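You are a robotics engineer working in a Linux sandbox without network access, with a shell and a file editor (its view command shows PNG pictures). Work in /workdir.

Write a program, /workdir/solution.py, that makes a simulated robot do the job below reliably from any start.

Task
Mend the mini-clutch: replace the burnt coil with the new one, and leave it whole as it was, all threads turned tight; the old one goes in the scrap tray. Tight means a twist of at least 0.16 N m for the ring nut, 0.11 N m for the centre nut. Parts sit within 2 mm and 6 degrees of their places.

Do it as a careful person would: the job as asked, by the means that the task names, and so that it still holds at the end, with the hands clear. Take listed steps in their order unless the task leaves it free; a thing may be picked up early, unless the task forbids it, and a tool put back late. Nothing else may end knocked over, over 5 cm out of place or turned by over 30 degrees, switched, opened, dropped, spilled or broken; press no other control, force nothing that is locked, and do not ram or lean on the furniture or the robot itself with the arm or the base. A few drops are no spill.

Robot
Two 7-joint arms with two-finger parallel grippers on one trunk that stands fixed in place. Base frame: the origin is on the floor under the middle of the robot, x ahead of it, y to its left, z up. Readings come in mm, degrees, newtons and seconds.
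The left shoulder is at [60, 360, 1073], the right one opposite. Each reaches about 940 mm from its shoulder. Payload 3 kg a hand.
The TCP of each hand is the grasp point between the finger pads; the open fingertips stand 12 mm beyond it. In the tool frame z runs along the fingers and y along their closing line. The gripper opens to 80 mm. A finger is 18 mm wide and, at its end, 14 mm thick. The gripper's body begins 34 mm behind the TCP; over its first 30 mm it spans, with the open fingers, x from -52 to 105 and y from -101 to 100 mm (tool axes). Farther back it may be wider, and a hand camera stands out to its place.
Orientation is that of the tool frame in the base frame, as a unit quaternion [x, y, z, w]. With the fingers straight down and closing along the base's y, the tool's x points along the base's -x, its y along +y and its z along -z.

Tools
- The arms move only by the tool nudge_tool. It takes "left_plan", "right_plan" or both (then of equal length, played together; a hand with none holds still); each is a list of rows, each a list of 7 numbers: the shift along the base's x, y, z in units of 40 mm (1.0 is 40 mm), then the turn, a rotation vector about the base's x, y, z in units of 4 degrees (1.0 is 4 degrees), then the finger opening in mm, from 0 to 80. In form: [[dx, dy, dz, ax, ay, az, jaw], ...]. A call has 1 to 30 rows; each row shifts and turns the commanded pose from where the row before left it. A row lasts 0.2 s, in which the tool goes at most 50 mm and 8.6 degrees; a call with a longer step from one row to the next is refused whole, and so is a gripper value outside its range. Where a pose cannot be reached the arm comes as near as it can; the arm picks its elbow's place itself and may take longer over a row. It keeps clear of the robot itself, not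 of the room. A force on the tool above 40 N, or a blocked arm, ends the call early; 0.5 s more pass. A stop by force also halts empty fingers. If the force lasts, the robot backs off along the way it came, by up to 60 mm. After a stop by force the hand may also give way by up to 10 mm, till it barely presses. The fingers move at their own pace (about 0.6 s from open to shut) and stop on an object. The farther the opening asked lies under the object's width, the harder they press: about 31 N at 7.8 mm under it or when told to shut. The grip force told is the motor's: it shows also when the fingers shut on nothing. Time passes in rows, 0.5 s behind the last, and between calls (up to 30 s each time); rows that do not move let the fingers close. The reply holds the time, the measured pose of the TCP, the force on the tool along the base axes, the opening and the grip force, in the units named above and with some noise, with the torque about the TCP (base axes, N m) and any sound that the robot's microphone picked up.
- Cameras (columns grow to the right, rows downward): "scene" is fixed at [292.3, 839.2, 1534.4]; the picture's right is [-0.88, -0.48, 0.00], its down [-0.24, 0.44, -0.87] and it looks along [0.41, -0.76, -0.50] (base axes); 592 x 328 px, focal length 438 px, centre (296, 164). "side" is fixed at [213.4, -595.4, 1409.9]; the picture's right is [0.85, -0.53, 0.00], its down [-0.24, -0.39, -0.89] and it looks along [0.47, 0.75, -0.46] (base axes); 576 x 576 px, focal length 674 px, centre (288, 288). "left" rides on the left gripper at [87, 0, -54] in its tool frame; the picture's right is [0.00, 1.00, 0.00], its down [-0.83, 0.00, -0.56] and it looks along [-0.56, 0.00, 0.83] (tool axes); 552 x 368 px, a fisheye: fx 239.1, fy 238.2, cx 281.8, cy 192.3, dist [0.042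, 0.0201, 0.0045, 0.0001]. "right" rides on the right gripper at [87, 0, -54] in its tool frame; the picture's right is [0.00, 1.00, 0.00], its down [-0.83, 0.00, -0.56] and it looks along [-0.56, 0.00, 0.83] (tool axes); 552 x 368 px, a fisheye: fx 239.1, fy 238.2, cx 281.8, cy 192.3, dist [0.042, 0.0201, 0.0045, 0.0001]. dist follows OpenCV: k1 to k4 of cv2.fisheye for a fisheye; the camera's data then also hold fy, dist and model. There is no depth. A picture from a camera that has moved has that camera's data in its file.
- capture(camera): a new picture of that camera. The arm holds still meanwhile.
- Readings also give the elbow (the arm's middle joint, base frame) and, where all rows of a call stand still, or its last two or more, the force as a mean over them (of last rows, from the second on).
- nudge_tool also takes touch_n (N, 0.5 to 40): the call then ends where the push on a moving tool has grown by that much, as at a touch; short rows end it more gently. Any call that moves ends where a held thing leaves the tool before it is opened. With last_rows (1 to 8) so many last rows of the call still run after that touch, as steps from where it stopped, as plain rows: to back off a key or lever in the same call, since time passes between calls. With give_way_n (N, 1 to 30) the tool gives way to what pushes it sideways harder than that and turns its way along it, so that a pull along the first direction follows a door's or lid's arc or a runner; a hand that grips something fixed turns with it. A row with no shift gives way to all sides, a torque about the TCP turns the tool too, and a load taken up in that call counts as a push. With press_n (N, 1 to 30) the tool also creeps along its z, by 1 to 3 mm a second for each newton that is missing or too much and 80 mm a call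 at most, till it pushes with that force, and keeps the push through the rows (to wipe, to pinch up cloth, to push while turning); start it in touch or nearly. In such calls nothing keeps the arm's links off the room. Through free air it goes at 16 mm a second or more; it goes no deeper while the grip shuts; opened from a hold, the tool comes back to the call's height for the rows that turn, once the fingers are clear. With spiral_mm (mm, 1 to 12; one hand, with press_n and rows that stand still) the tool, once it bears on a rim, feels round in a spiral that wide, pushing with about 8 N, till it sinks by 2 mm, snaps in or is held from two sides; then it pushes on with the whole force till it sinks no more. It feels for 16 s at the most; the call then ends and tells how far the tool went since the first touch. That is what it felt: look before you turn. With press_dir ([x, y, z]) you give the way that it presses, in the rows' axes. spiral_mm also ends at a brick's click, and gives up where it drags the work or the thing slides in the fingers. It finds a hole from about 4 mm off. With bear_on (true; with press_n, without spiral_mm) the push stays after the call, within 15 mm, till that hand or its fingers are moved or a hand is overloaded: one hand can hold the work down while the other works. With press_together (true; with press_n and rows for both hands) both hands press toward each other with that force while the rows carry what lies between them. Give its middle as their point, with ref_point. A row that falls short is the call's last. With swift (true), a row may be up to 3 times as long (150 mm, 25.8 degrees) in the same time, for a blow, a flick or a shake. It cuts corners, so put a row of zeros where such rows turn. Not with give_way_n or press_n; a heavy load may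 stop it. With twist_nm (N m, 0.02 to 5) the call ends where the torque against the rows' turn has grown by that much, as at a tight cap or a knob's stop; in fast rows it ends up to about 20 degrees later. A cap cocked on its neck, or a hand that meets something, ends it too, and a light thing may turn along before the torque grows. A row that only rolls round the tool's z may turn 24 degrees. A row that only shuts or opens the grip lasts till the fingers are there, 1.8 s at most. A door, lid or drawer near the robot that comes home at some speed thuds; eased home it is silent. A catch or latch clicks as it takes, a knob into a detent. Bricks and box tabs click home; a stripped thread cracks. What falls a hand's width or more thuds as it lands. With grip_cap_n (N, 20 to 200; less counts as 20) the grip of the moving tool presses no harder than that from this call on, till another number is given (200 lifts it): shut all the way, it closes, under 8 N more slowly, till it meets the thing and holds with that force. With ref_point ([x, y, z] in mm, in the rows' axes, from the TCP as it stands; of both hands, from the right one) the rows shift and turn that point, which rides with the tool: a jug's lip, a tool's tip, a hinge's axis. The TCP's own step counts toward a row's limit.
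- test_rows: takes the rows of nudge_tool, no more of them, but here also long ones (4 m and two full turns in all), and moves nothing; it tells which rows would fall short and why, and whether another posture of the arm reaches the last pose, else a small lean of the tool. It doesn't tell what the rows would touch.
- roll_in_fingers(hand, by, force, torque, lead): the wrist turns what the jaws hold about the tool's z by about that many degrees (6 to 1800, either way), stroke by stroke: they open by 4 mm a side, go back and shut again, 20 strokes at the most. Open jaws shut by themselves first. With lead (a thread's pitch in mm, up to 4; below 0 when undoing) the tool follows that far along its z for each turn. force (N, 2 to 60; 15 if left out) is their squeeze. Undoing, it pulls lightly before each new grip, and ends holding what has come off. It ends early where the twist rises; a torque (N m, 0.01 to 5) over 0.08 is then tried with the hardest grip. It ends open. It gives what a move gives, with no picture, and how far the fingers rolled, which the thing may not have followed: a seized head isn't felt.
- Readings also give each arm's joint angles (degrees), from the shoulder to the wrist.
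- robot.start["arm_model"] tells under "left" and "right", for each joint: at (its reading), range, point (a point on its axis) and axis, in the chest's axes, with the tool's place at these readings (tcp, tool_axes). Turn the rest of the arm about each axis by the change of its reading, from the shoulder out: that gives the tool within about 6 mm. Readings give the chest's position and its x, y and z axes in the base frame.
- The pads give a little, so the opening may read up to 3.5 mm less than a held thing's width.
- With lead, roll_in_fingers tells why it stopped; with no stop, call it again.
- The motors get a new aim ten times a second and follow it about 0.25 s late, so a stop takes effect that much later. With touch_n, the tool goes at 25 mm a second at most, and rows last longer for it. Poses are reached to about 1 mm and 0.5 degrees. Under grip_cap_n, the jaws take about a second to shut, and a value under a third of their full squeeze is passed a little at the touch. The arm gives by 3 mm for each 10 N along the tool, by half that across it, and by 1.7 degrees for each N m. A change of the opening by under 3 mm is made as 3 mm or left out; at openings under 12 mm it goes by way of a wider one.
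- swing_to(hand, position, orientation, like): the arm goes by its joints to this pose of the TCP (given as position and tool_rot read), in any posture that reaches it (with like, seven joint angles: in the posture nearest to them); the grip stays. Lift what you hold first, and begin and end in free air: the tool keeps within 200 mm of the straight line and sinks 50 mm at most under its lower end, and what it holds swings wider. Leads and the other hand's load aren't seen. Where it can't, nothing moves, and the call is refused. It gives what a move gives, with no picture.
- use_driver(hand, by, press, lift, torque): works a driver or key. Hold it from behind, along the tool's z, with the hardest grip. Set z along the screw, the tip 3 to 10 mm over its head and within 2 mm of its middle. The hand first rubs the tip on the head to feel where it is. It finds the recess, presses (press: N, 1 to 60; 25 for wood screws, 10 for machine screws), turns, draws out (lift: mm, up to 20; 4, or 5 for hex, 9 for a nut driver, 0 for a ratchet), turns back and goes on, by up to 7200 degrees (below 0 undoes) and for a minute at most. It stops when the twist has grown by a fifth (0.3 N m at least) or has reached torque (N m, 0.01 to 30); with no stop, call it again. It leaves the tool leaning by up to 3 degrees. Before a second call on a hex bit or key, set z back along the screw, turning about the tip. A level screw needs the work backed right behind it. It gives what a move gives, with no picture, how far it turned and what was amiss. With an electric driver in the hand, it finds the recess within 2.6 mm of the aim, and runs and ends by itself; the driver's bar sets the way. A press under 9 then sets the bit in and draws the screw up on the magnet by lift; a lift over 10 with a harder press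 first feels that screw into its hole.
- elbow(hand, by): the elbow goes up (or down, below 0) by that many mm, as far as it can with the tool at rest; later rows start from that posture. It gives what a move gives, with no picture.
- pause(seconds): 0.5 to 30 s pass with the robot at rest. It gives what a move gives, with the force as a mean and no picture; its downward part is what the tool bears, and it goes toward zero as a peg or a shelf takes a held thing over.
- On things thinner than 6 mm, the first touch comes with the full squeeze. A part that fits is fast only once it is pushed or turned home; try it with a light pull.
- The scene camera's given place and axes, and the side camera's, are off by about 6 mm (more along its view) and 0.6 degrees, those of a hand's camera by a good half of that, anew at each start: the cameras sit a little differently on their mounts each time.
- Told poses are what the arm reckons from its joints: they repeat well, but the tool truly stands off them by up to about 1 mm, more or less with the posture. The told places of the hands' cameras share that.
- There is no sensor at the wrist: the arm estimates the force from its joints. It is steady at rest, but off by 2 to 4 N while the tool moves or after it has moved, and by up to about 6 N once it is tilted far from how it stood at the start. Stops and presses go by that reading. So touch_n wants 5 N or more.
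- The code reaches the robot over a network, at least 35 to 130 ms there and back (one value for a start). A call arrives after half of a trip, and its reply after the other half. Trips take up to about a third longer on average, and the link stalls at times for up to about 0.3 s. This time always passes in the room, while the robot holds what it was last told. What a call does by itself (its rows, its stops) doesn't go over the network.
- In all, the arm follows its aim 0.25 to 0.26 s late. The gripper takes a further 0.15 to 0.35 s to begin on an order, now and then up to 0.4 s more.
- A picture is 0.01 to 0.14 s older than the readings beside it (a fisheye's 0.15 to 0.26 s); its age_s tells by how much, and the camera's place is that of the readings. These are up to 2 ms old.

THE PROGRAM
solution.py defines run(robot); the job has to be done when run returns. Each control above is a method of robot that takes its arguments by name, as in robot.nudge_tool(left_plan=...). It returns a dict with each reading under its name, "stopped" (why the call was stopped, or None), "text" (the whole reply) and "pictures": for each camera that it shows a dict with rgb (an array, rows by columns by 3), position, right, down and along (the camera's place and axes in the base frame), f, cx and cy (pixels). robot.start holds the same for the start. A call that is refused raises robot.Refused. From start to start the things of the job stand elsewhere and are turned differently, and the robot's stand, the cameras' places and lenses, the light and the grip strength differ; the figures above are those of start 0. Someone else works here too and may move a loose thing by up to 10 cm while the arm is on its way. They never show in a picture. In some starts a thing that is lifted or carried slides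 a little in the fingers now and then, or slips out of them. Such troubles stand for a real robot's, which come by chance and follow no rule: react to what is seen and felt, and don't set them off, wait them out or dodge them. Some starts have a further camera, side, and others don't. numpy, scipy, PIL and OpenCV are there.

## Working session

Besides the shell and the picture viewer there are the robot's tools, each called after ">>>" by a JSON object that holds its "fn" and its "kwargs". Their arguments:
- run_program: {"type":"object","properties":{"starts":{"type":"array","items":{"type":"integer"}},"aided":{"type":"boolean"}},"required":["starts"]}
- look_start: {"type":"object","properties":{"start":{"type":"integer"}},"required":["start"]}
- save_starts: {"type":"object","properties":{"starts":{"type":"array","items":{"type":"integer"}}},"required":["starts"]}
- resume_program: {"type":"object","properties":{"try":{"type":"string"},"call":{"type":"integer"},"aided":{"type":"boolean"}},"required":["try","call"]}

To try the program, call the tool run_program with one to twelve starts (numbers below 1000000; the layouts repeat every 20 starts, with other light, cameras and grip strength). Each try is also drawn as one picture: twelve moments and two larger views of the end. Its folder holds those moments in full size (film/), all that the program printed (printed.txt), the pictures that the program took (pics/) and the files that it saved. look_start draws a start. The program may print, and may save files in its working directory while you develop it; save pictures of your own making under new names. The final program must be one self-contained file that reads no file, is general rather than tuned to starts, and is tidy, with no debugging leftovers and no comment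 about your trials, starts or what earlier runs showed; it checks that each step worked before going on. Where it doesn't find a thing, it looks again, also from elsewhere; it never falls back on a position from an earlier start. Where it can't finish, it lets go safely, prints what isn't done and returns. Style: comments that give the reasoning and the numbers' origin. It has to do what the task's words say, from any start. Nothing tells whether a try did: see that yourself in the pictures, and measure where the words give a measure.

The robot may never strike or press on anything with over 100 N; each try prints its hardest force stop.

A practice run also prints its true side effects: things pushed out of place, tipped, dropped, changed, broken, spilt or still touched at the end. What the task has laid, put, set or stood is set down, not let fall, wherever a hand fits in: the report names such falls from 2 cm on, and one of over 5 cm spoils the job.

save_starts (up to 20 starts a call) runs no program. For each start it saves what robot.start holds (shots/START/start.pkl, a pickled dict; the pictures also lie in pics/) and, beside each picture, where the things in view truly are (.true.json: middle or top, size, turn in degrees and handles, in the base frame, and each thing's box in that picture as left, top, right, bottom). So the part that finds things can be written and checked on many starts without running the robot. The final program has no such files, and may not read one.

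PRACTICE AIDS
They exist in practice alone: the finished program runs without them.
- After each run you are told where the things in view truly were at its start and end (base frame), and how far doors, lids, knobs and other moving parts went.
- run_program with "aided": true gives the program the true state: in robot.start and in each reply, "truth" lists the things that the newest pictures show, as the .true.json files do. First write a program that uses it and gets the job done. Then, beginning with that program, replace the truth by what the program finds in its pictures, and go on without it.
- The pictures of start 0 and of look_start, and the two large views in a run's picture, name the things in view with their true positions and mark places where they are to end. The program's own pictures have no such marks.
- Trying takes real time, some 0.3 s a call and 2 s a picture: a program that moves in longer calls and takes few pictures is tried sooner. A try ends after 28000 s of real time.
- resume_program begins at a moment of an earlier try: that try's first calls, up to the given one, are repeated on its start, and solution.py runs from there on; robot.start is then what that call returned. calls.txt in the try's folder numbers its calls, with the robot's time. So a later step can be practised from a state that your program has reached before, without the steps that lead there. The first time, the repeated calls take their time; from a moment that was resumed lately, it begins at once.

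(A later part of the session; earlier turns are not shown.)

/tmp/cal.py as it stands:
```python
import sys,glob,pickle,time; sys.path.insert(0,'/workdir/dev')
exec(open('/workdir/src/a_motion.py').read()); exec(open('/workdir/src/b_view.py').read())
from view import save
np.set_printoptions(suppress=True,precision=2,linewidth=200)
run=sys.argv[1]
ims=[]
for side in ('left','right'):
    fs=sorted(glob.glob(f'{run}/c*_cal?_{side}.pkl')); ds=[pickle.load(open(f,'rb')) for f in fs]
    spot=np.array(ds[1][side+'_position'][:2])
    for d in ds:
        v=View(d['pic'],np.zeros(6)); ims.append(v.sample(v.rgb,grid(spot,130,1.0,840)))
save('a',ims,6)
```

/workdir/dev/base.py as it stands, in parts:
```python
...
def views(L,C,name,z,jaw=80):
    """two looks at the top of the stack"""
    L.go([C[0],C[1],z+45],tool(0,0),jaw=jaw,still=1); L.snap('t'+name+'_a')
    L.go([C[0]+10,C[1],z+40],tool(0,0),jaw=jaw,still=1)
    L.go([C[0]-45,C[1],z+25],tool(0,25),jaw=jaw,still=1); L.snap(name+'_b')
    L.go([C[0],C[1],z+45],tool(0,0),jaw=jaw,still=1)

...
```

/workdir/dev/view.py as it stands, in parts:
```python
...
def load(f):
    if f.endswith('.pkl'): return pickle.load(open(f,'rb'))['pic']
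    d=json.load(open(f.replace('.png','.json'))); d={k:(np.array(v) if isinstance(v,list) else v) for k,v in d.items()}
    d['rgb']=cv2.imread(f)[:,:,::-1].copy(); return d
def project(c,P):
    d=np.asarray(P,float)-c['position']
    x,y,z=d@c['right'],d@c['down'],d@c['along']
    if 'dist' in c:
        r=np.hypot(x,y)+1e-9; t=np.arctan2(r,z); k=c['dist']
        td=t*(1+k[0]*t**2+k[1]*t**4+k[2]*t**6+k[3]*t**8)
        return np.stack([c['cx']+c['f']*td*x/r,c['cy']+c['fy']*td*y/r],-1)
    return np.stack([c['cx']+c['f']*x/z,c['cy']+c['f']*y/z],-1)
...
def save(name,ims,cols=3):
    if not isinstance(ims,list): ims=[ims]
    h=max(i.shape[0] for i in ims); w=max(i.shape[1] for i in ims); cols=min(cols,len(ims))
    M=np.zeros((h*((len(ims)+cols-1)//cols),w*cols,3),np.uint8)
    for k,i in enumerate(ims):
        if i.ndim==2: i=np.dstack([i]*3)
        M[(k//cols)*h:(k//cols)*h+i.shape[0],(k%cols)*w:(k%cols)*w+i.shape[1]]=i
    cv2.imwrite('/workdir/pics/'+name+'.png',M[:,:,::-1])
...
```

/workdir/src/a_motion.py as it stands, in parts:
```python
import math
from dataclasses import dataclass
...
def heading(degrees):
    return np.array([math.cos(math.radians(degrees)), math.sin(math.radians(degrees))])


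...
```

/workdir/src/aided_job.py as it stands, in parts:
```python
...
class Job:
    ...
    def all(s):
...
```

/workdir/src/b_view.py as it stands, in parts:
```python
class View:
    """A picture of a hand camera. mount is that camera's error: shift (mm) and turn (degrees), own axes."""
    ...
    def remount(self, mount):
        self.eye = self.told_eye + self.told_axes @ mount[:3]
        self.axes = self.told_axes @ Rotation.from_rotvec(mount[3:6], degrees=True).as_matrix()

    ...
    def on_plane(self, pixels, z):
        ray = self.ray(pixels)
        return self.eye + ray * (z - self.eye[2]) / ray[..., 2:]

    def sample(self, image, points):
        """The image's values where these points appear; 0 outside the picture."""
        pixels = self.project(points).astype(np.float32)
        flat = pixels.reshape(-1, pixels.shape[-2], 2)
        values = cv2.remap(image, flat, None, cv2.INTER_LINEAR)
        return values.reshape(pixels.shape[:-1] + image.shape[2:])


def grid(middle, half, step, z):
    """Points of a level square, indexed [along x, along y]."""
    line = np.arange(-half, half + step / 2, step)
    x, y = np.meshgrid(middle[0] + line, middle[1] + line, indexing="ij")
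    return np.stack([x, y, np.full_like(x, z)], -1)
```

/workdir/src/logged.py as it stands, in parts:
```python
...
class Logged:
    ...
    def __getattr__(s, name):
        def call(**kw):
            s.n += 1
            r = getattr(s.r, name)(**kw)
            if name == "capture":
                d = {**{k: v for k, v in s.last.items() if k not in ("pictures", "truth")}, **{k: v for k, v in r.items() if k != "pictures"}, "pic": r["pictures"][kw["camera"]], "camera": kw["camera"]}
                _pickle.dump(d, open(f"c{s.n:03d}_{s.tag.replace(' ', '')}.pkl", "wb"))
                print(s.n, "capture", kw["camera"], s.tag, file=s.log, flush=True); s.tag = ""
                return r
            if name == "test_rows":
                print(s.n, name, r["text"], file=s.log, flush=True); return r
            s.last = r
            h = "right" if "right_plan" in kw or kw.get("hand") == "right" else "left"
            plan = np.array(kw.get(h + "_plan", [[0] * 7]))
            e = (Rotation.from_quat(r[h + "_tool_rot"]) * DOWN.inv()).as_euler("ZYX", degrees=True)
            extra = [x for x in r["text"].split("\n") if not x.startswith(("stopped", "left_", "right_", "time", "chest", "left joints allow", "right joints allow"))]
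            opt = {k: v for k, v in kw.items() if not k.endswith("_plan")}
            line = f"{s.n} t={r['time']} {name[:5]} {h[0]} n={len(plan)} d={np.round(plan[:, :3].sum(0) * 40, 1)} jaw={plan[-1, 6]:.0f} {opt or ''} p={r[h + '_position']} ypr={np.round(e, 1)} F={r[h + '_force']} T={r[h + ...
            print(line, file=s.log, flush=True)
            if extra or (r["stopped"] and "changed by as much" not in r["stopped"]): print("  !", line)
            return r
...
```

```bash
cd /workdir; for s in 0 6 11 12 17 18; do echo "== $s"; grep -E "TROUBLE|  !|moved ([3-9]|[1-9][0-9])|HUB|CENTRE" runs/025_start$s/printed.txt | grep -v "heard: \(pop\|snap\)" | cut -c1-330; done; echo; for s in 6 11; do grep -v capture runs/025_start$s/log.txt | tail -5 | cut -c1-330; done
```

```text
== 0
   HUB 1026.4 [-1.9 -0.5  0.2]
   CENTRE -90 [ 720.2  140.1 1041.9] [-3.1 -1.1 -1.4] 24.1
   CENTRE 0 [ 719.5  139.8 1042.4] [-0.8 -2.9 -1. ] 24.1
   FOUND new coil [802.26584774 -24.63525492 852.        ] moved 56.3 -108.0 0 TCP [796.9 -80.7 906.1]
   FOUND new coil [803.26584774 -15.63525492 852.        ] moved 9.1 -108.0 0 TCP [802.9 -24.8 905.4]
== 6
   HUB 1026.7 [-0.4  0.5  0.6]
   CENTRE -90 [ 719.8   89.9 1041.6] [-0.8 -0.6  0.6] 24.1
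   CENTRE 0 [ 719.9   89.9 1042.4] [0.8 0.  0.4] 24.1
   FOUND ring nut [741. 265. 845.] moved 79.6 68.0 0 TCP [679.1 315.3 891. ]
   FOUND ring nut [754. 254. 845.] moved 17.0 68.0 0 TCP [741.1 265.2 890.5]
  ! 390 t=646.3 nudge l n=5 d=[ 0.  0. 50.] jaw=0  p=[609.8, 406.3, 914.5] ypr=[-0.3 -0.  -0.1] F=[1.0, 0.0, 1.0] T=0.03 w=47.5 g=0.0 q7=-4.8 stopped in row 5 (left hand): the held thing left the tool; the commanded pose is now the  
TROUBLE the clutch plate slipped out of the fingers
== 11
   HUB 1026.4 [-0.5 -1.1  3.3]
   CENTRE -90 [ 719.8   40.4 1041. ] [-1.   0.   0.5] 24.1
   CENTRE 0 [ 719.7   40.1 1041.7] [0.5 1.3 0.6] 24.1
  ! 440 t=745.6 nudge l n=5 d=[ 0.  0. 50.] jaw=0  p=[548.9, 240.1, 904.3] ypr=[ 0.5  0.1 -0.1] F=[0.8, 2.7, -1.0] T=0.14 w=0.0 g=23.0 q7=16.7 stopped in row 5 (left hand): the held thing left the tool; the commanded pose is now the  
TROUBLE the dust cap slipped out of the fingers
== 12
   HUB 1026.7 [-0.7  1.1  0.8]
   CENTRE -90 [ 720.    90.5 1041.9] [1.3 0.3 0.8] 24.2
   CENTRE 0 [ 720.    89.9 1042.2] [-0.6 -2.8 -0.2] 24.2
== 17
   HUB 1027.3 [-0.1  0.  -0.3]
   CENTRE -90 [ 720.2   89.8 1042.2] [ 1.8 -0.1 -0.1] 24.0
   CENTRE 0 [ 719.9   90.1 1042.4] [ 0.3 -0.6  1.3] 24.0
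== 18
   HUB 1026.3 [-0.6 -0.3 -0.8]
   CENTRE -90 [ 719.7  189.8 1041.4] [-1.  -0.8 -1.6] 24.1
   CENTRE 0 [ 720.   189.8 1041.5] [ 0.  -2.6 -0.8] 24.1

386 t=642.1 nudge l n=7 d=[  0.    0.  -19.6] jaw=72 {'touch_n': 7} p=[609.9, 406.0, 863.5] ypr=[-0.3  0.1 -0.1] F=[0.8, -0.1, 0.5] T=0.05 w=71.6 g=0.1 q7=-4.6  
387 t=642.9 nudge l n=1 d=[0.1 0.  0.5] jaw=72  p=[610.0, 406.0, 864.9] ypr=[-0.3  0.1 -0.1] F=[0.7, 1.1, 0.2] T=0.08 w=71.6 g=0.0 q7=-4.6  
388 t=644.6 nudge l n=1 d=[0. 0. 0.] jaw=0 {'grip_cap_n': 200} p=[609.9, 406.0, 864.8] ypr=[-0.3  0.1 -0. ] F=[-0.8, 0.0, 2.2] T=0.0 w=58.0 g=40.9 q7=-4.6  
390 t=646.3 nudge l n=5 d=[ 0.  0. 50.] jaw=0  p=[609.8, 406.3, 914.5] ypr=[-0.3 -0.  -0.1] F=[1.0, 0.0, 1.0] T=0.03 w=47.5 g=0.0 q7=-4.8 stopped in row 5 (left hand): the held thing left the tool; the commanded pose is now the  
394 t=648.1 nudge l n=5 d=[0. 0. 0.] jaw=0  p=[609.7, 406.2, 914.5] ypr=[-0.3 -0.  -0.1] F=[0.8, 0.0, 0.8] T=0.03 w=0.0 g=30.4 q7=-4.8  
436 t=742.1 nudge l n=8 d=[  0.    0.  -22.3] jaw=38 {'touch_n': 7} p=[550.6, 240.0, 854.4] ypr=[0.5 0.1 0. ] F=[0.1, 1.2, 1.8] T=0.11 w=38.4 g=0.1 q7=19.3  
437 t=742.9 nudge l n=1 d=[-0.6  0.   0.1] jaw=38  p=[549.7, 239.6, 854.3] ypr=[0.5 0.1 0. ] F=[1.2, 1.1, 1.7] T=0.13 w=38.4 g=0.0 q7=19.3  
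438 t=744.1 nudge l n=1 d=[0. 0. 0.] jaw=0 {'grip_cap_n': 200} p=[549.4, 240.0, 854.4] ypr=[0.5 0.1 0. ] F=[1.2, 1.0, 1.9] T=0.19 w=23.6 g=32.5 q7=19.3  
440 t=745.6 nudge l n=5 d=[ 0.  0. 50.] jaw=0  p=[548.9, 240.1, 904.3] ypr=[ 0.5  0.1 -0.1] F=[0.8, 2.7, -1.0] T=0.14 w=0.0 g=23.0 q7=16.7 stopped in row 5 (left hand): the held thing left the tool; the commanded pose is now the  
444 t=747.6 nudge l n=5 d=[0. 0. 0.] jaw=0  p=[548.9, 239.9, 904.3] ypr=[0.5 0.1 0. ] F=[0.8, 2.9, -0.9] T=0.2 w=0.0 g=23.6 q7=16.7  
```

```bash
cd /workdir && cat > /tmp/ih.py <<'E'
import re,sys,numpy as np
for s in sys.argv[1:]:
    prev={}
    for l in open(s+'/printed.txt'):
        m=re.match(r'\s+INHAND (\S+?)_.*tool xyz \[(.*?)\] base.*tilt (\d+) yaw (\S+) w (\S+)',l)
        if not m: continue
        tag=m[1]; name=l.split('tool xyz')[0].split()[-1]+l.split('tool xyz')[0].split()[-2]; v=np.array(m[2].split(),float)
        if tag in('seated','gripped') or name not in prev: prev[name]=v
        d=v-prev[name]
        if np.abs(d).max()>1.4 or int(m[3])>1: print(s,l.strip()[:150],d)
        prev[name]=v
E
python3 /tmp/ih.py runs/025_start*; for s in 0 6 11 12 17 18; do grep -A9 "FIT ring" runs/025_start$s/printed.txt | head -1;  grep -A14 "FIT ring" runs/025_start$s/printed.txt | grep SCREW | tail -n +5 | sed 's/F \[[^]]*\]//; s/(4[01]\.[0-9], //g; s/)//g' | cut -c1-200; done
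```

```text
runs/025_start0 INHAND above_six-rib pulley six-rib pulley tool xyz [ 0.2 -0.3 24. ] base [ -0.2  -0.3 -24. ] tilt 0 yaw -90.0 w 50.8 [-0.1 -0.5  2.3]
runs/025_start6 INHAND hover_clutch plate clutch plate tool xyz [ 0.7  0.  14.3] base [ -0.7   0.  -14.3] tilt 0 yaw -92.0 w 57.6 [0.7 0.  2.6]
   FIT ring nut z-goal -0.3 xy [0.  0.5] [-1.7 -0.8  0.7]
   SCREW 4 z0-z 0.5 gain -1.1  T 0.02 w 40.6 g 30.6 []
   SCREW 5 z0-z 0.0 gain -1.4  T 0.03 w 40.6 g 31.7 []
   SCREW 6 z0-z -0.5 gain -0.9  T 0.05 w 40.9 g 30.7 []
   SCREW 7 z0-z -0.6 gain 0.5  T 0.4 w 40.9 g 30.8 [0.08, 0.06, 0.35, 0.35, 0.42, 0.4]
   FIT ring nut z-goal -0.9 xy [0.3 0.1] [ 2.4 -0.2  0.5]
   SCREW 4 z0-z 0.6 gain -0.9  T -0.13 w 40.7 g 24.4 []
   SCREW 5 z0-z 0.2 gain -0.9  T -0.03 w 40.7 g 26.7 []
   SCREW 6 z0-z -0.6 gain -1.1  T 0.03 w 41.0 g 24.7 []
   SCREW 7 z0-z -0.0 gain 0.3  T 0.14 w 41.0 g 23.0 [-0.16, 0.15, 0.15, 0.14, 0.15, 0.26, 0.17, 0.23, 0.32, 0.04, 0.1, 0.14, 0.26, 0.2, 0.14]
   SCREW 8 z0-z 0.1 gain 0.3  T 0.3 w 41.0 g 24.7 [0.12, 0.22, 0.15, 0.19, 0.05, 0.26, 0.24, 0.0, 0.44, 0.15, 0.4, 0.3]
   FIT ring nut z-goal 0.4 xy [0.3 0.1] [3.6 0.8 1.8]
   SCREW 4 z0-z -0.7 gain -1.1  T 0.36 w 41.0 g 32.3 []
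   SCREW 5 z0-z 0.3 gain -1.2  T 0.06 w 40.6 g 32.9 []
   SCREW 6 z0-z -1.0 gain -1.5  T 0.17 w 41.0 g 32.7 []
   SCREW 7 z0-z -0.9 gain -0.2  T 0.25 w 41.1 g 32.6 [0.18, 0.17, 0.23, 0.59, 0.44, 0.25]
   FIT ring nut z-goal -0.9 xy [0.4 0.3] [1.2 1.4 2.2]
   SCREW 4 z0-z 0.4 gain -1.1  T 0.06 w 40.8 g 27.4 []
   SCREW 5 z0-z 0.2 gain -1.2  T 0.29 w 40.8 g 27.2 []
   SCREW 6 z0-z 0.4 gain -1.3  T 0.16 w 40.8 g 26.7 []
   SCREW 7 z0-z -0.0 gain -0.1  T 0.29 w 40.8 g 27.8 [0.21, 0.04, 0.63, 0.32, 0.43, 0.29]
   FIT ring nut z-goal -1.4 xy [-0.6  0.1] [ 0.  -0.4  0.5]
   SCREW 4 z0-z -0.1 gain -1.1  T -0.16 w 40.8 g 27.0 []
   SCREW 5 z0-z 0.1 gain -1.5  T -0.15 w 40.8 g 26.1 []
   SCREW 6 z0-z 0.3 gain -1.4  T -0.19 w 40.8 g 26.4 []
   SCREW 7 z0-z 0.2 gain -0.2  T 0.0 w 40.8 g 27.0 [-0.14, -0.13, 0.12, 0.21, 0.01, 0.0, 0.19, 0.06, 0.07, 0.15, 0.0, -0.16, -0.08, 0.08, 0.0]
   SCREW 8 z0-z -0.4 gain 0.7  T 0.03 w 40.8 g 25.9 [0.09, 0.08, -0.19, -0.07, -0.05, 0.07, 0.02, 0.03, -0.15, -0.07, 0.05, -0.02, 0.04, 0.02, 0.03]
   SCREW 9 z0-z 0.0 gain 0.4  T -0.04 w 40.8 g 26.1 [0.15, -0.13, -0.05, 0.2, -0.07, -0.08, -0.03, -0.11, -0.03, 0.25, 0.06, -0.1, 0.07, 0.0, -0.04]
   SCREW 10 z0-z 0.6 gain 0.1  T -0.04 w 40.8 g 27.0 [0.22, -0.04, -0.16, 0.13, 0.04, -0.06, 0.16, 0.05, -0.09, 0.15, 0.08, -0.08, -0.08, 0.05, -0.04]
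   FIT ring nut z-goal -0.4 xy [-0.4  0.2] [-0.4 -1.1  1. ]
   SCREW 4 z0-z 0.5 gain -1.3  T -0.18 w 40.9 g 28.6 []
   SCREW 5 z0-z -0.0 gain -1.2  T -0.08 w 40.9 g 29.2 []
   SCREW 6 z0-z -0.2 gain -1.4  T 0.11 w 40.9 g 29.4 []
   SCREW 7 z0-z -0.1 gain -0.1  T 0.17 w 40.9 g 28.7 [0.14, 0.12, 0.38, 0.44, 0.51, 0.17]
```

```bash
cd /workdir && python3 /tmp/cal.py runs/025_start6
```

```text
(no output)
```

View /workdir/pics/a.png

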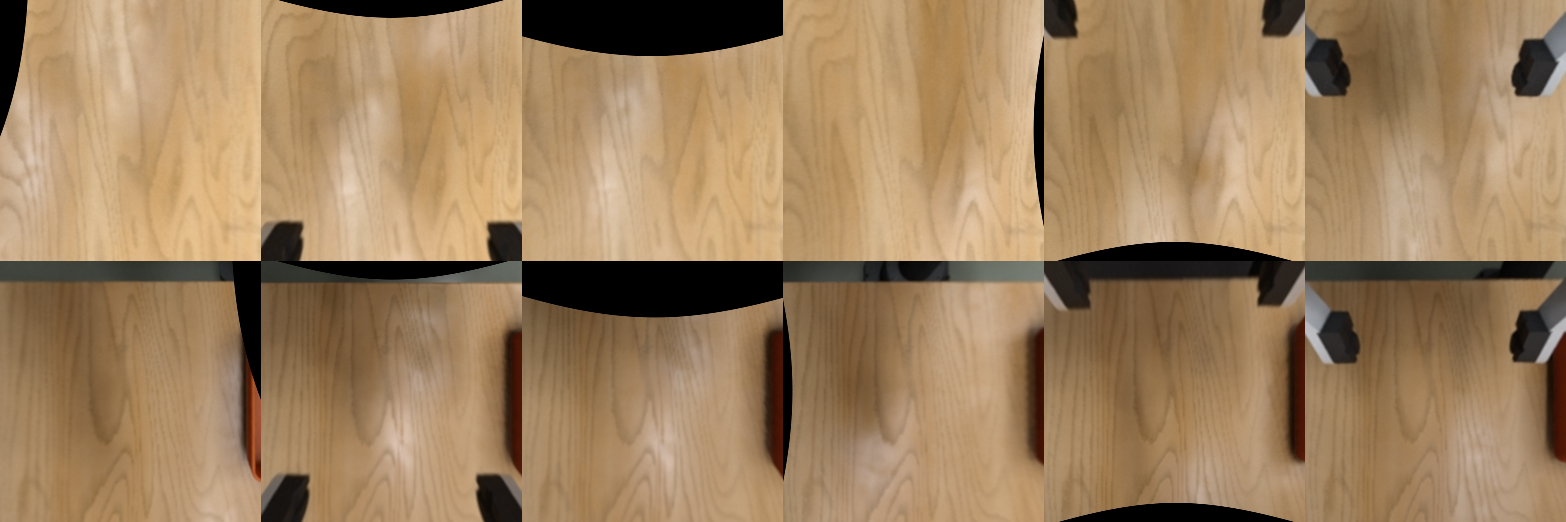

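```bash
cd /workdir && cat > src/c_calib.py <<'E'


def chroma(rgb):
    """Red and blue against green, as logarithms: these hardly change in a shadow."""
    level = np.log(rgb.astype(np.float32) + 6)
    return np.stack([level[..., 0] - level[..., 1], level[..., 2] - level[..., 1]], -1)


def grain(view, points):
    """The table's grain at these points (1 mm apart), and where bare wood shows."""
    rgb = view.sample(view.rgb, points).astype(np.float32)
    usual = np.median(rgb.reshape(-1, 3), axis=0)
    wood = (np.linalg.norm(chroma(rgb) - chroma(usual), axis=-1) < 0.3) & (rgb[..., 1] > 0.55 * usual[1])
    wood = cv2.erode(wood.astype(np.uint8), np.ones((13, 13), np.uint8)) > 0
    level = np.log(rgb.sum(-1) + 30)
    # Lines of the grain are 2 to 6 mm wide; gloss and shadows are much wider, noise is finer.
    return cv2.GaussianBlur(level, (0, 0), 1.0) - cv2.GaussianBlur(level, (0, 0), 3.5), wood


def match_grain(views, spot, table, reach):
    """Patches of grain seen in two views: (view, pixel, other view, pixel, weight matrix)."""
    points, half = grid(spot, 120, 1.0, table), 24
    maps = [grain(view, points) for view in views]
    middles = range(half + reach, len(points) - half - reach, 30)
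    found = []
    for (a, (map_a, wood_a)), (b, (map_b, wood_b)) in itertools.combinations(zip(views, maps), 2):
        for i, j in itertools.product(middles, middles):
            patch = np.s_[i - half:i + half + 1, j - half:j + half + 1]
            if not (wood_a[patch].all() and wood_b[patch].all()):
                continue
            wide = half + reach
            score = cv2.matchTemplate(map_b[i - wide:i + wide + 1, j - wide:j + wide + 1], map_a[patch],
                                      cv2.TM_CCOEFF_NORMED)
            u, v = np.unravel_index(score.argmax(), score.shape)
            if score[u, v] < 0.6 or not (0 < u < 2 * reach and 0 < v < 2 * reach):
                continue
            s = score[u - 1:u + 2, v - 1:v + 2].astype(float)
            mixed = (s[2, 2] + s[0, 0] - s[0, 2] - s[2, 0]) / 4
            sharp = -np.array([[s[2, 1] + s[0, 1] - 2 * s[1, 1], mixed], [mixed, s[1, 2] + s[1, 0] - 2 * s[1, 1]]])
            if np.linalg.eigvalsh(sharp)[0] < 0.004:
                continue
            shift = [u - reach, v - reach] + np.linalg.solve(sharp, [s[2, 1] - s[0, 1], s[1, 2] - s[1, 0]]) / 2
            # Straight grain says nothing along its own run: weigh by the peak's sharpness.
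            found.append((views.index(a), a.project(points[i, j]), views.index(b),
                          b.project(points[i, j] + [*shift, 0]), np.linalg.cholesky(sharp / np.trace(sharp)).T))
    return found


def calibrate(views, spot, table):
    """The mount error and table height at which all views show the grain in the same place."""
    unknown = np.array([0.0] * 6 + [table])
    for reach in (16, 5, 3):
        found = match_grain(views, spot, unknown[6], reach)
        if len(found) < 20:
            return None
        first, first_pixels, second, second_pixels, weights = map(np.array, zip(*found))

        def gaps(guess):
            apart = np.zeros((len(found), 3))
            for k, view in enumerate(views):
                view.remount(guess)
                apart[first == k] += view.on_plane(first_pixels[first == k], guess[6])
                apart[second == k] -= view.on_plane(second_pixels[second == k], guess[6])
            # The stated spread of the mount (3 mm, 0.35 degrees) steadies what the views leave open.
            return np.concatenate([np.einsum("nij,nj->ni", weights, apart[:, :2]).ravel(),
                                   0.3 * guess[:6] / [3, 3, 3, 0.35, 0.35, 0.35]])

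        unknown = least_squares(gaps, unknown, loss="soft_l1", f_scale=0.3).x
        left = np.median(np.abs(gaps(unknown)))
        if DEBUG: print(reach, len(found), unknown, left)
    return unknown if left < 0.5 else None
E
sed -i 's/^import math$/import itertools\nimport math/' src/a_motion.py
cat > dev/core.py <<'E'
import sys,glob,pickle,time,os; sys.path.insert(0,'/workdir/dev')
DEBUG=False
for f in sorted(glob.glob('/workdir/src/[a-e]_*.py')): exec(open(f).read())
from view import save
np.set_printoptions(suppress=True,precision=2,linewidth=200)
def pk(run,tag,k=-1):
    fs=sorted(glob.glob(f'{run}/c???_{tag}.pkl'))
    return pickle.load(open(fs[k],'rb')) if fs else None
def truth(d,name):
    for t in d['truth']:
        if t['name']==name: return t
def cal(run,side,force=False):
    f=f'{run}/mount_{side}.npy'
    if os.path.exists(f) and not force: return np.load(f)
    ds=[pickle.load(open(f,'rb')) for f in sorted(glob.glob(f'{run}/c*_cal?_{side}.pkl'))]
    p=ds[1]['pic']; spot=np.array(p['position'][:2])+[87,0]
    m=calibrate([View(d['pic'],np.zeros(6)) for d in ds],spot,843.)
    np.save(f,m); return m
RUNS=['/workdir/runs/024_start3']+sorted(glob.glob('/workdir/runs/025_*'))
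E
cat > /tmp/t.py <<'E'
exec(open('/workdir/dev/core.py').read())
for run in RUNS:
    for side in ('left','right'):
        t=time.time(); DEBUG=run.endswith('t6'); m=cal(run,side,True); print(run[-10:],side,m,round(time.time()-t,1))
E
python3 /tmp/t.py
```

```text
024_start3 left [ -0.79   3.68  -0.7    0.09   0.16  -0.09 840.3 ] 0.9
024_start3 right [  2.65  -1.39   0.86  -0.02   0.25  -0.4  839.93] 0.9
025_start0 left [  1.87   4.79   1.94  -0.25  -0.32   0.05 840.85] 0.9
025_start0 right [  1.88  -0.28   2.99  -0.28  -0.11  -0.16 839.43] 0.9
25_start11 left [  2.56   0.04   6.74   0.13   0.09  -0.09 840.97] 0.9
25_start11 right [  0.01   3.26  -2.05   0.21   0.41  -0.32 839.91] 0.8
25_start12 left [  1.62  -1.07  -1.37   0.18   0.1   -0.4  840.73] 1.0
25_start12 right [  2.46  -2.89   6.58  -0.03   0.09   0.14 840.1 ] 0.9
25_start17 left [ -2.92   0.39   2.84  -0.06   0.45  -0.1  841.98] 0.9
25_start17 right [  0.79   0.     1.23   0.07   0.39  -0.29 840.16] 0.8
25_start18 left [  0.47   1.72  -2.14  -0.13   0.12  -0.18 840.21] 0.9
25_start18 right [ -2.73   1.93   0.45  -0.25   0.16  -0.15 839.73] 0.8
16 419 [ -2.62  -1.78   8.55  -0.12   0.36  -0.25 840.71] 0.11307561026721821
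5 453 [ -2.59  -1.73   8.54  -0.11   0.34  -0.24 840.74] 0.10321372505110862
3 453 [ -2.57  -1.76   8.54  -0.11   0.33  -0.24 840.68] 0.10114462888642148
025_start6 left [ -2.57  -1.76   8.54  -0.11   0.33  -0.24 840.68] 0.9
16 370 [ -0.35  -1.57   1.17  -0.06   0.05   0.42 840.02] 0.07390703247778947
5 386 [ -0.37  -1.53   1.16  -0.08   0.05   0.42 840.25] 0.07175422190215039
3 390 [ -0.37  -1.52   1.15  -0.08   0.06   0.41 840.3 ] 0.06948517965001327
025_start6 right [ -0.37  -1.52   1.15  -0.08   0.06   0.41 840.3 ] 0.8
```

```bash
cd /workdir && cat >> dev/core.py <<'E'
def crop(v,t,size,n=330,pts=None,col=(0,255,0)):
    t=np.array(t,float); d=t-v.eye; D=np.linalg.norm(d); d/=D
    u=v.axes[:,0]-d*(v.axes[:,0]@d); u/=np.linalg.norm(u); w=np.cross(d,u)
    a=(np.arange(n)+.5)*size/n-size/2
    m=v.project(t+a[None,:,None]*u+a[:,None,None]*w).astype(np.float32)
    im=cv2.remap(v.rgb,m,None,cv2.INTER_CUBIC)
    if pts is not None:
        q=np.asarray(pts,float).reshape(-1,3)-v.eye; k=D/(q@d)
        for p in np.stack([(q@u)*k,(q@w)*k],-1)*n/size+n/2-.5:
            x,y=int(round(p[0])),int(round(p[1]))
            if 0<=x<n-1 and 0<=y<n-1: im[y:y+2,x:x+2]=col
    return im
def vw(run,tag,k=-1):
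    d=pk(run,tag,k)
    if d is None: return None,None
    return View(d['pic'],cal(run,d['camera'])),d
def tcentre(t):
    c=np.array(t['centre'],float)
    if 'coil' in t['name']: c[:2]+=15*heading(t['yaw']+90)
    return c
NAMES=['dust cap','centre nut','clutch plate','gap shim','ring nut','six-rib pulley','new coil']
E
cat > /tmp/t.py <<'E'
exec(open('/workdir/dev/core.py').read())
ims=[]
for run in [RUNS[0],RUNS[1],RUNS[3],RUNS[4]]:
    for n in NAMES:
        v,d=vw(run,'near_'+n.replace(' ','')); t=truth(d,n)
        ims.append(crop(v,tcentre(t),max(t['size'][:2])*1.3+10,240))
save('a',ims,7)
E
python3 /tmp/t.py
```

```text
(no output)
```

View /workdir/pics/a.png

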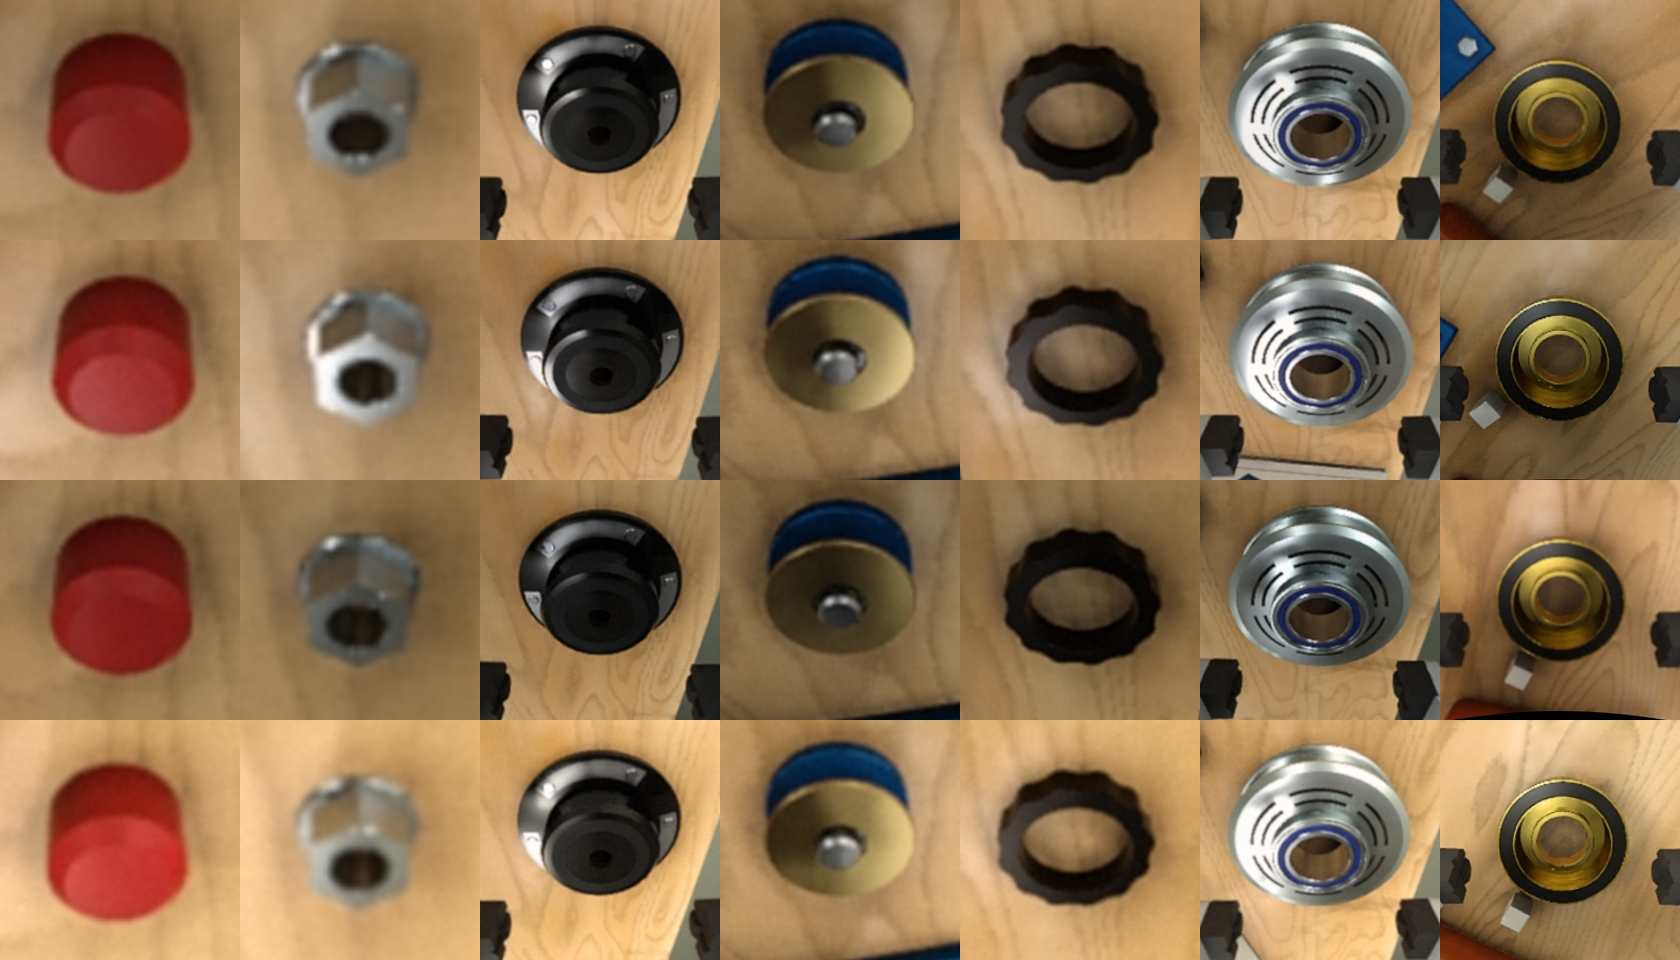

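```bash
cd /workdir && cat > /tmp/t.py <<'E'
exec(open('/workdir/dev/core.py').read())
ims=[]
for run,tag in [(RUNS[1],'above_'),(RUNS[3],'above_'),(RUNS[4],'above_'),(RUNS[1],'far_'),(RUNS[6],'far_')]:
    for n in NAMES:
        v,d=vw(run,tag+n.replace(' ',''))
        if v is None: ims.append(ims[-1]*0); continue
        t=truth(d,n)
        ims.append(crop(v,tcentre(t),max(t['size'][:2])*1.3+20,240))
save('a',ims,7)
E
python3 /tmp/t.py
```

```text
(no output)
```

View /workdir/pics/a.png

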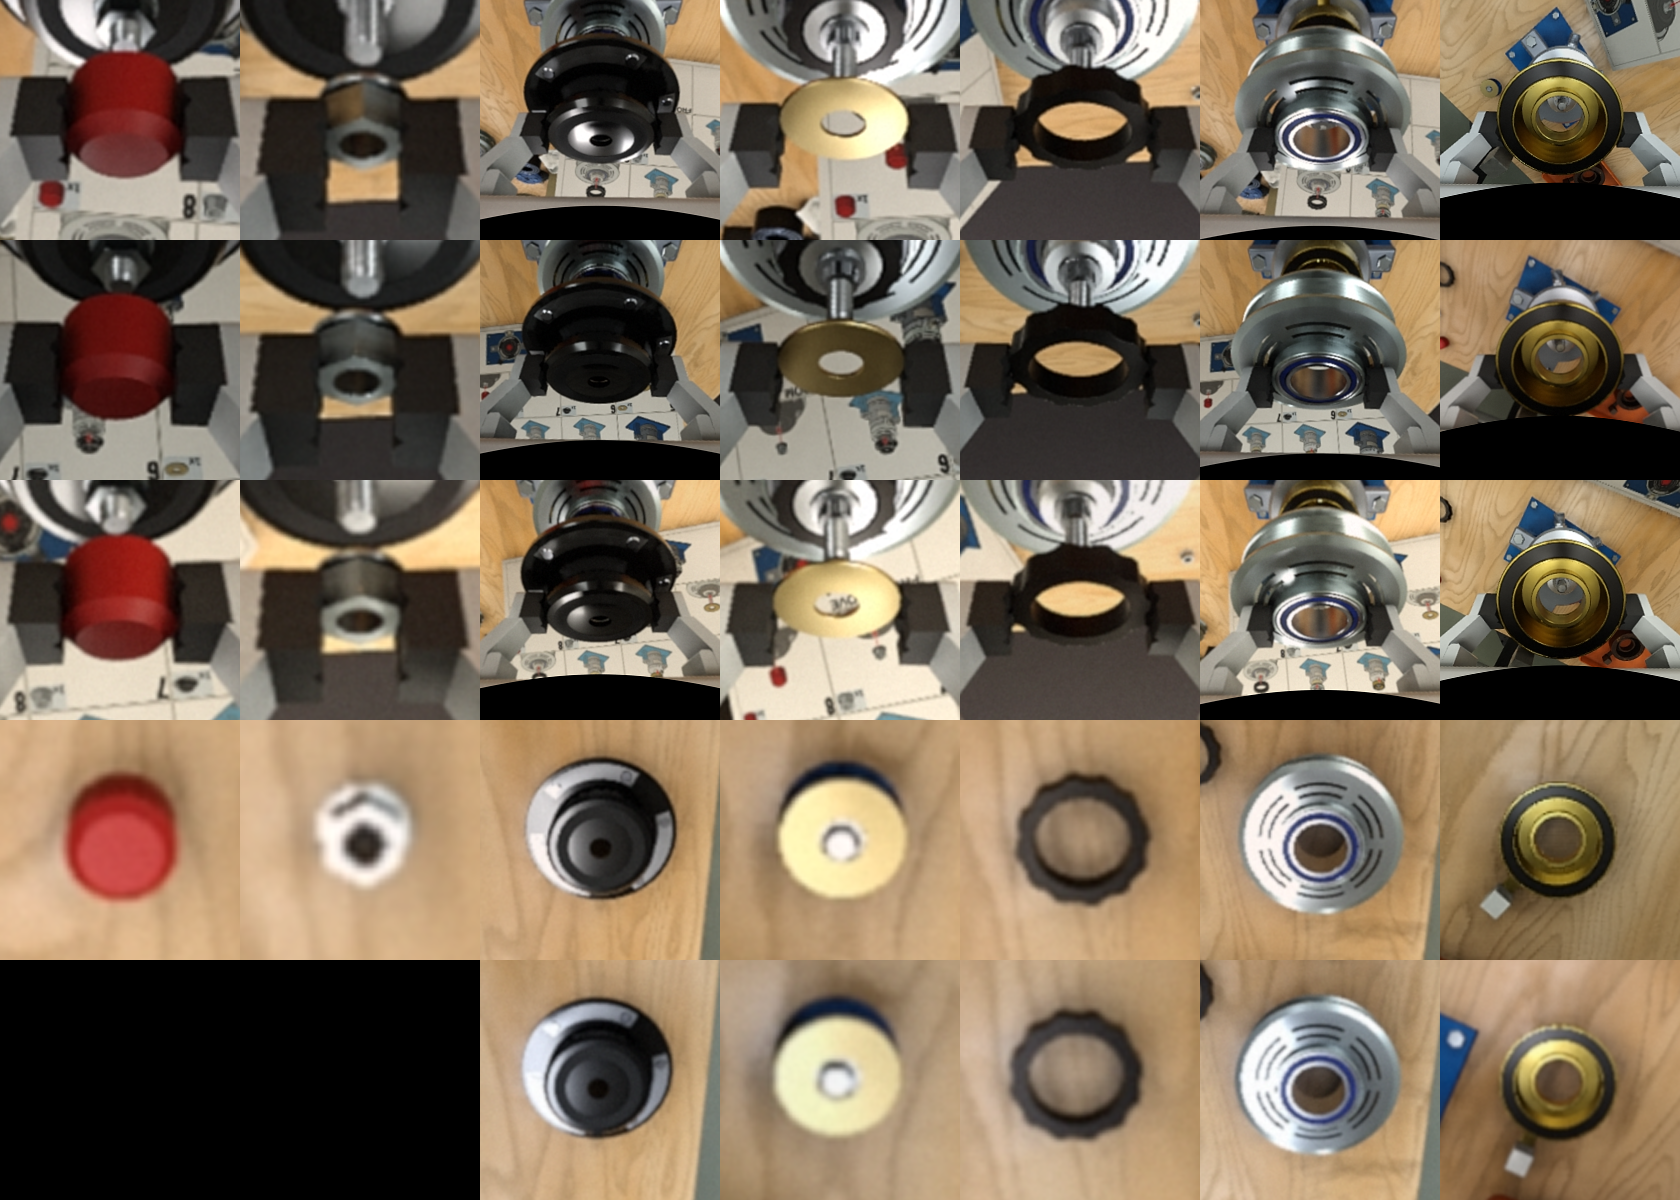

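```bash
cd /workdir && cat > /tmp/t.py <<'E'
exec(open('/workdir/dev/core.py').read())
def ring(c,r,z,n=48):
    a=np.linspace(0,2*np.pi,n,endpoint=False); return np.stack([c[0]+r*np.cos(a),c[1]+r*np.sin(a),z+0*a],-1)
def rel(v):
    t=chroma(v.rgb); m=(t[...,0]>0.05)&(t[...,0]<0.45)&(t[...,1]>-0.9)&(t[...,1]<-0.12)&(v.rgb[...,1]>60)
    w=np.median(v.rgb[m],0); return np.dstack([t-chroma(w),v.rgb[...,1]/w[1]]).astype(np.float32),w
S=[('dust cap',6,18),('centre nut',5.2,9.5),('centre nut',1.5,9.5),('clutch plate',18,26),('clutch plate',39,4),('ring nut',18,9),('six-rib pulley',43,24),('six-rib pulley',19,33),('new coil',32.5,24),('new coil',21,8),('gap shim',12,17.5),('dust cap',30,0),('six-rib pulley',58,0),('new coil',45,0)]
for n,r,z in S:
    out=[]
    for run in RUNS:
        for tag in ('near_','far_'):
            v,d=vw(run,tag+n.replace(' ',''))
            if v is None: continue
            c=tcentre(truth(d,n)); M,w=rel(v); out.append(v.sample(M,ring(c,r,840+z)))
    o=np.concatenate(out); print(n,r,*[np.percentile(o[:,k],[5,25,50,75,95]) for k in range(3)])
for nm,tag,f in [('tray','tray',lambda C:ring(C+[-105,-230],35,844)),('base','axis0',lambda C:ring(C+[-50,-60],6,846)),('peg','axis0',lambda C:ring(C+[-125.5,65],15,850)),('oldcoil','on_old',lambda C:ring(C,33,994)),('capon','axis0',lambda C:ring(C,7,1045))]:
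    out=[]
    for run in RUNS:
        v,d=vw(run,tag); C=np.array(truth(pk(run,'axis0'),'dust cap')['centre'][:2]); M,w=rel(v); out.append(v.sample(M,f(C)))
    o=np.concatenate(out); print(nm,*[np.percentile(o[:,k],[5,25,50,75,95]) for k in range(3)])
for s in range(0,20,2):
    st=pickle.load(open(f'shots/{s}/start.pkl','rb'))
    print([(rel(View(st['pictures'][h],np.zeros(6)))[1], chroma(rel(View(st['pictures'][h],np.zeros(6)))[1])) for h in ('left','right')])
E
python3 /tmp/t.py
cat > /tmp/t2.py <<'E'
exec(open('/workdir/dev/core.py').read())
# (r,z) contrast maps: near arc, far arc
ims=[]
for n,R,H in [('dust cap',16,22),('centre nut',12,14),('clutch plate',50,30),('gap shim',22,24),('ring nut',25,14),('six-rib pulley',53,38),('new coil',41,28)]:
    rs=np.arange(1,R,0.25); zs=np.arange(-3,H,0.25); acc=np.zeros((len(zs),len(rs),3)); k=0
    for run in RUNS:
        for tag in ('near_','far_','parked_'):
            v,d=vw(run,tag+n.replace(' ',''))
            if v is None: continue
            c=tcentre(truth(d,n)); az=np.arctan2(*(v.eye-c)[1::-1]); tab=cal(run,d['camera'])[6]
            a=az+np.linspace(-np.pi,np.pi,36,endpoint=False); img=v.rgb.astype(np.float32)
            def P(dr): return np.stack(np.broadcast_arrays(c[0]+(rs[None,:,None]+dr)*np.cos(a),c[1]+(rs[None,:,None]+dr)*np.sin(a),tab+zs[:,None,None]),-1)
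            g=np.sqrt(np.linalg.norm(v.sample(img,P(.5))-v.sample(img,P(-.5)),axis=-1))
            near=np.cos(a-az)>0
            acc[...,0]+=g[...,near].mean(-1); acc[...,2]+=g[...,~near].mean(-1); acc[...,1]+=g.mean(-1); k+=1
    acc/=k; 
    from scipy.ndimage import maximum_filter
    for ch,nm in ((0,'near'),(2,'far'),(1,'all')):
        A=acc[...,ch]; m=(A==maximum_filter(A,9)); I=np.argwhere(m); I=sorted(I,key=lambda i:-A[tuple(i)])[:6]
        print(n,nm,[(float(rs[j]),float(zs[i]),round(float(A[i,j]),1)) for i,j in I])
E
python3 /tmp/t2.py
```

```text
dust cap 6 [0.66 0.73 0.78 0.93 1.13] [0.24 0.28 0.3  0.32 0.34] [0.21 0.3  0.41 0.45 0.47]
centre nut 5.2 [-0.25 -0.22 -0.19 -0.17 -0.14] [0.23 0.29 0.32 0.35 0.37] [0.53 0.73 1.12 1.42 1.57]
centre nut 1.5 [-0.18 -0.11 -0.05 -0.01  0.05] [-0.08  0.02  0.1   0.24  0.35] [0.12 0.16 0.2  0.32 0.6 ]
clutch plate 18 [-0.24 -0.22 -0.2  -0.19 -0.14] [0.26 0.3  0.33 0.35 0.37] [0.13 0.2  0.25 0.28 0.5 ]
clutch plate 39 [-0.24 -0.21 -0.2  -0.18 -0.05] [0.18 0.3  0.33 0.36 0.38] [0.09 0.25 0.61 1.08 1.57]
ring nut 18 [-0.17 -0.13 -0.1  -0.06  0.04] [0.05 0.18 0.25 0.29 0.33] [0.07 0.15 0.28 0.39 0.52]
six-rib pulley 43 [-0.27 -0.25 -0.24 -0.21 -0.19] [0.28 0.32 0.35 0.38 0.39] [0.56 0.74 1.01 1.41 1.7 ]
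six-rib pulley 19 [-0.44 -0.36 -0.32 -0.26 -0.22] [0.47 0.64 0.83 0.97 1.16] [0.21 0.32 0.41 0.6  1.02]
new coil 32.5 [-0.21 -0.18 -0.14 -0.1  -0.03] [-0.1   0.15  0.23  0.29  0.35] [0.06 0.12 0.19 0.36 0.69]
new coil 21 [-0.11 -0.08 -0.04  0.    0.06] [-0.97 -0.67 -0.5  -0.36 -0.23] [0.27 0.46 0.64 1.06 1.47]
gap shim 12 [-0.19 -0.16 -0.09 -0.05 -0.01] [-0.22 -0.13 -0.    0.05  0.2 ] [0.27 0.58 1.29 1.53 1.61]
dust cap 30 [-0.05 -0.02 -0.01  0.    0.02] [-0.02  0.01  0.05  0.08  0.13] [0.84 0.93 0.99 1.05 1.14]
six-rib pulley 58 [-0.26 -0.22 -0.03  0.01  0.04] [-0.05 -0.01  0.09  0.31  0.39] [0.56 0.78 0.86 0.96 1.42]
new coil 45 [-0.14 -0.02  0.01  0.03  0.09] [-0.31 -0.1  -0.01  0.07  0.23] [0.06 0.53 0.79 0.9  1.07]
tray [-0.06  0.06  0.1   0.44  0.51] [-0.39 -0.25  0.12  0.17  0.28] [0.04 0.15 0.27 0.37 0.56]
base [-1.23 -1.16 -1.11 -1.07 -1.01] [0.75 0.83 0.85 0.87 0.9 ] [0.33 0.37 0.42 0.45 0.51]
peg [-1.28 -1.12 -0.91 -0.35 -0.13] [0.27 0.52 0.79 0.87 0.92] [0.22 0.32 0.39 0.51 0.82]
oldcoil [-0.06  0.    0.06  0.09  0.14] [-0.05  0.1   0.16  0.22  0.28] [0.14 0.18 0.21 0.26 0.34]
capon [0.62 0.76 0.87 1.04 1.28] [0.22 0.26 0.29 0.32 0.34] [0.16 0.21 0.32 0.37 0.43]
[(array([215., 172., 120.]), array([ 0.22, -0.35], dtype=float32)), (array([178., 150., 107.]), array([ 0.17, -0.32], dtype=float32))]
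[(array([192., 159., 113.]), array([ 0.18, -0.33], dtype=float32)), (array([183., 155., 110.]), array([ 0.16, -0.33], dtype=float32))]
[(array([184., 150., 104.]), array([ 0.2 , -0.35], dtype=float32)), (array([195., 156., 106.]), array([ 0.22, -0.37], dtype=float32))]
[(array([203., 173., 129.]), array([ 0.15, -0.28], dtype=float32)), (array([168., 134.,  97.]), array([ 0.22, -0.31], dtype=float32))]
[(array([239., 195., 144.]), array([ 0.2 , -0.29], dtype=float32)), (array([249., 198., 142.]), array([ 0.22, -0.32], dtype=float32))]
[(array([230., 199., 148.]), array([ 0.14, -0.29], dtype=float32)), (array([217., 167., 114.]), array([ 0.25, -0.37], dtype=float32))]
[(array([174., 142.,  96.]), array([ 0.2 , -0.37], dtype=float32)), (array([183., 142.,  94.]), array([ 0.24, -0.39], dtype=float32))]
[(array([201., 171., 118.]), array([ 0.16, -0.36], dtype=float32)), (array([240., 191., 129.]), array([ 0.22, -0.38], dtype=float32))]
[(array([175., 143., 105.]), array([ 0.19, -0.29], dtype=float32)), (array([187., 142.,  95.]), array([ 0.27, -0.38], dtype=float32))]
[(array([214., 178., 128.]), array([ 0.18, -0.32], dtype=float32)), (array([206., 169., 119.]), array([ 0.19, -0.34], dtype=float32))]
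dust cap near [(12.5, 0.25, 6.8), (12.25, 15.0, 5.5), (10.75, 20.75, 4.4), (15.75, -1.5, 3.1), (1.75, 8.75, 2.0), (4.5, 21.0, 1.6)]
dust cap far [(11.75, 15.0, 7.0), (13.5, -3.0, 3.1), (1.0, -2.0, 2.5), (8.5, -1.75, 2.0), (1.75, 5.25, 2.0), (15.75, 19.0, 1.9)]
dust cap all [(12.0, 14.75, 6.2), (12.75, 0.75, 4.9), (9.5, 18.25, 4.8), (1.0, -1.75, 2.6), (4.0, 2.75, 2.5), (1.0, 7.25, 1.9)]
centre nut near [(3.75, 9.0, 8.6), (7.25, 0.5, 5.8), (7.0, 8.75, 5.4), (1.0, 13.75, 5.3), (1.0, -3.0, 4.4)]
centre nut far [(3.75, 8.75, 8.4), (7.5, -3.0, 5.5), (4.25, 1.25, 5.0), (1.0, 3.5, 5.0), (1.0, -1.5, 4.5), (11.75, 11.0, 1.9)]
centre nut all [(3.75, 8.75, 8.5), (7.75, 3.25, 5.6), (6.75, -1.25, 5.3), (2.5, 2.25, 5.3)]
clutch plate near [(44.0, 3.0, 7.3), (28.0, 28.5, 5.8), (30.25, 15.0, 5.2), (29.75, -3.0, 5.1), (29.25, 22.0, 5.1), (32.5, 4.5, 5.0)]
clutch plate far [(27.25, 24.75, 7.6), (35.25, 17.0, 6.1), (42.75, 5.0, 5.5), (5.25, 26.25, 4.0), (33.75, 2.5, 3.7), (17.0, 25.75, 3.3)]
clutch plate all [(44.0, 2.75, 6.5), (27.25, 25.0, 6.3), (29.25, 22.5, 6.1), (24.25, 27.75, 5.5), (36.75, 15.5, 5.0), (32.75, 5.5, 4.3)]
gap shim near [(2.75, 17.0, 7.7), (17.0, 15.0, 7.7), (17.75, 1.0, 6.8), (1.0, 23.75, 2.4)]
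gap shim far [(1.0, 13.0, 5.5), (17.0, 17.0, 5.2), (1.0, 8.75, 4.9), (4.5, 13.5, 4.9), (5.5, 18.0, 4.8), (4.0, 10.5, 4.6)]
gap shim all [(17.5, 16.0, 6.3), (5.0, 19.25, 6.1), (1.0, 14.5, 5.8), (4.0, 14.5, 5.5), (17.75, 0.25, 4.8), (9.75, 4.0, 3.7)]
ring nut near [(21.0, 1.5, 6.6), (14.25, 7.5, 5.8), (12.5, -3.0, 3.6), (10.5, 11.75, 2.7), (10.5, 10.25, 2.6), (1.0, 13.5, 2.5)]
ring nut far [(20.0, 8.75, 7.1), (14.5, 0.25, 5.7), (22.5, 0.5, 4.5), (3.5, 12.5, 4.2), (10.0, 13.75, 3.8), (14.0, 9.5, 3.7)]
ring nut all [(20.75, 7.75, 5.9), (21.25, 2.25, 5.4), (17.0, 12.25, 5.2), (12.5, 3.5, 4.9), (14.75, 8.25, 4.7), (19.0, -3.0, 4.6)]Traceback (most recent call last):
  File "/tmp/t2.py", line 13, in <module>
    g=np.sqrt(np.linalg.norm(v.sample(img,P(.5))-v.sample(img,P(-.5)),axis=-1))
                             ~~~~~~~~^^^^^^^^^^^
  File "<string>", line 40, in sample
cv2.error: OpenCV(4.12.0) /io/opencv/modules/imgproc/src/imgwarp.cpp:1713: error: (-215:Assertion failed) dst.cols < SHRT_MAX && dst.rows < SHRT_MAX && src.cols < SHRT_MAX && src.rows < SHRT_MAX in function 'remap'
```

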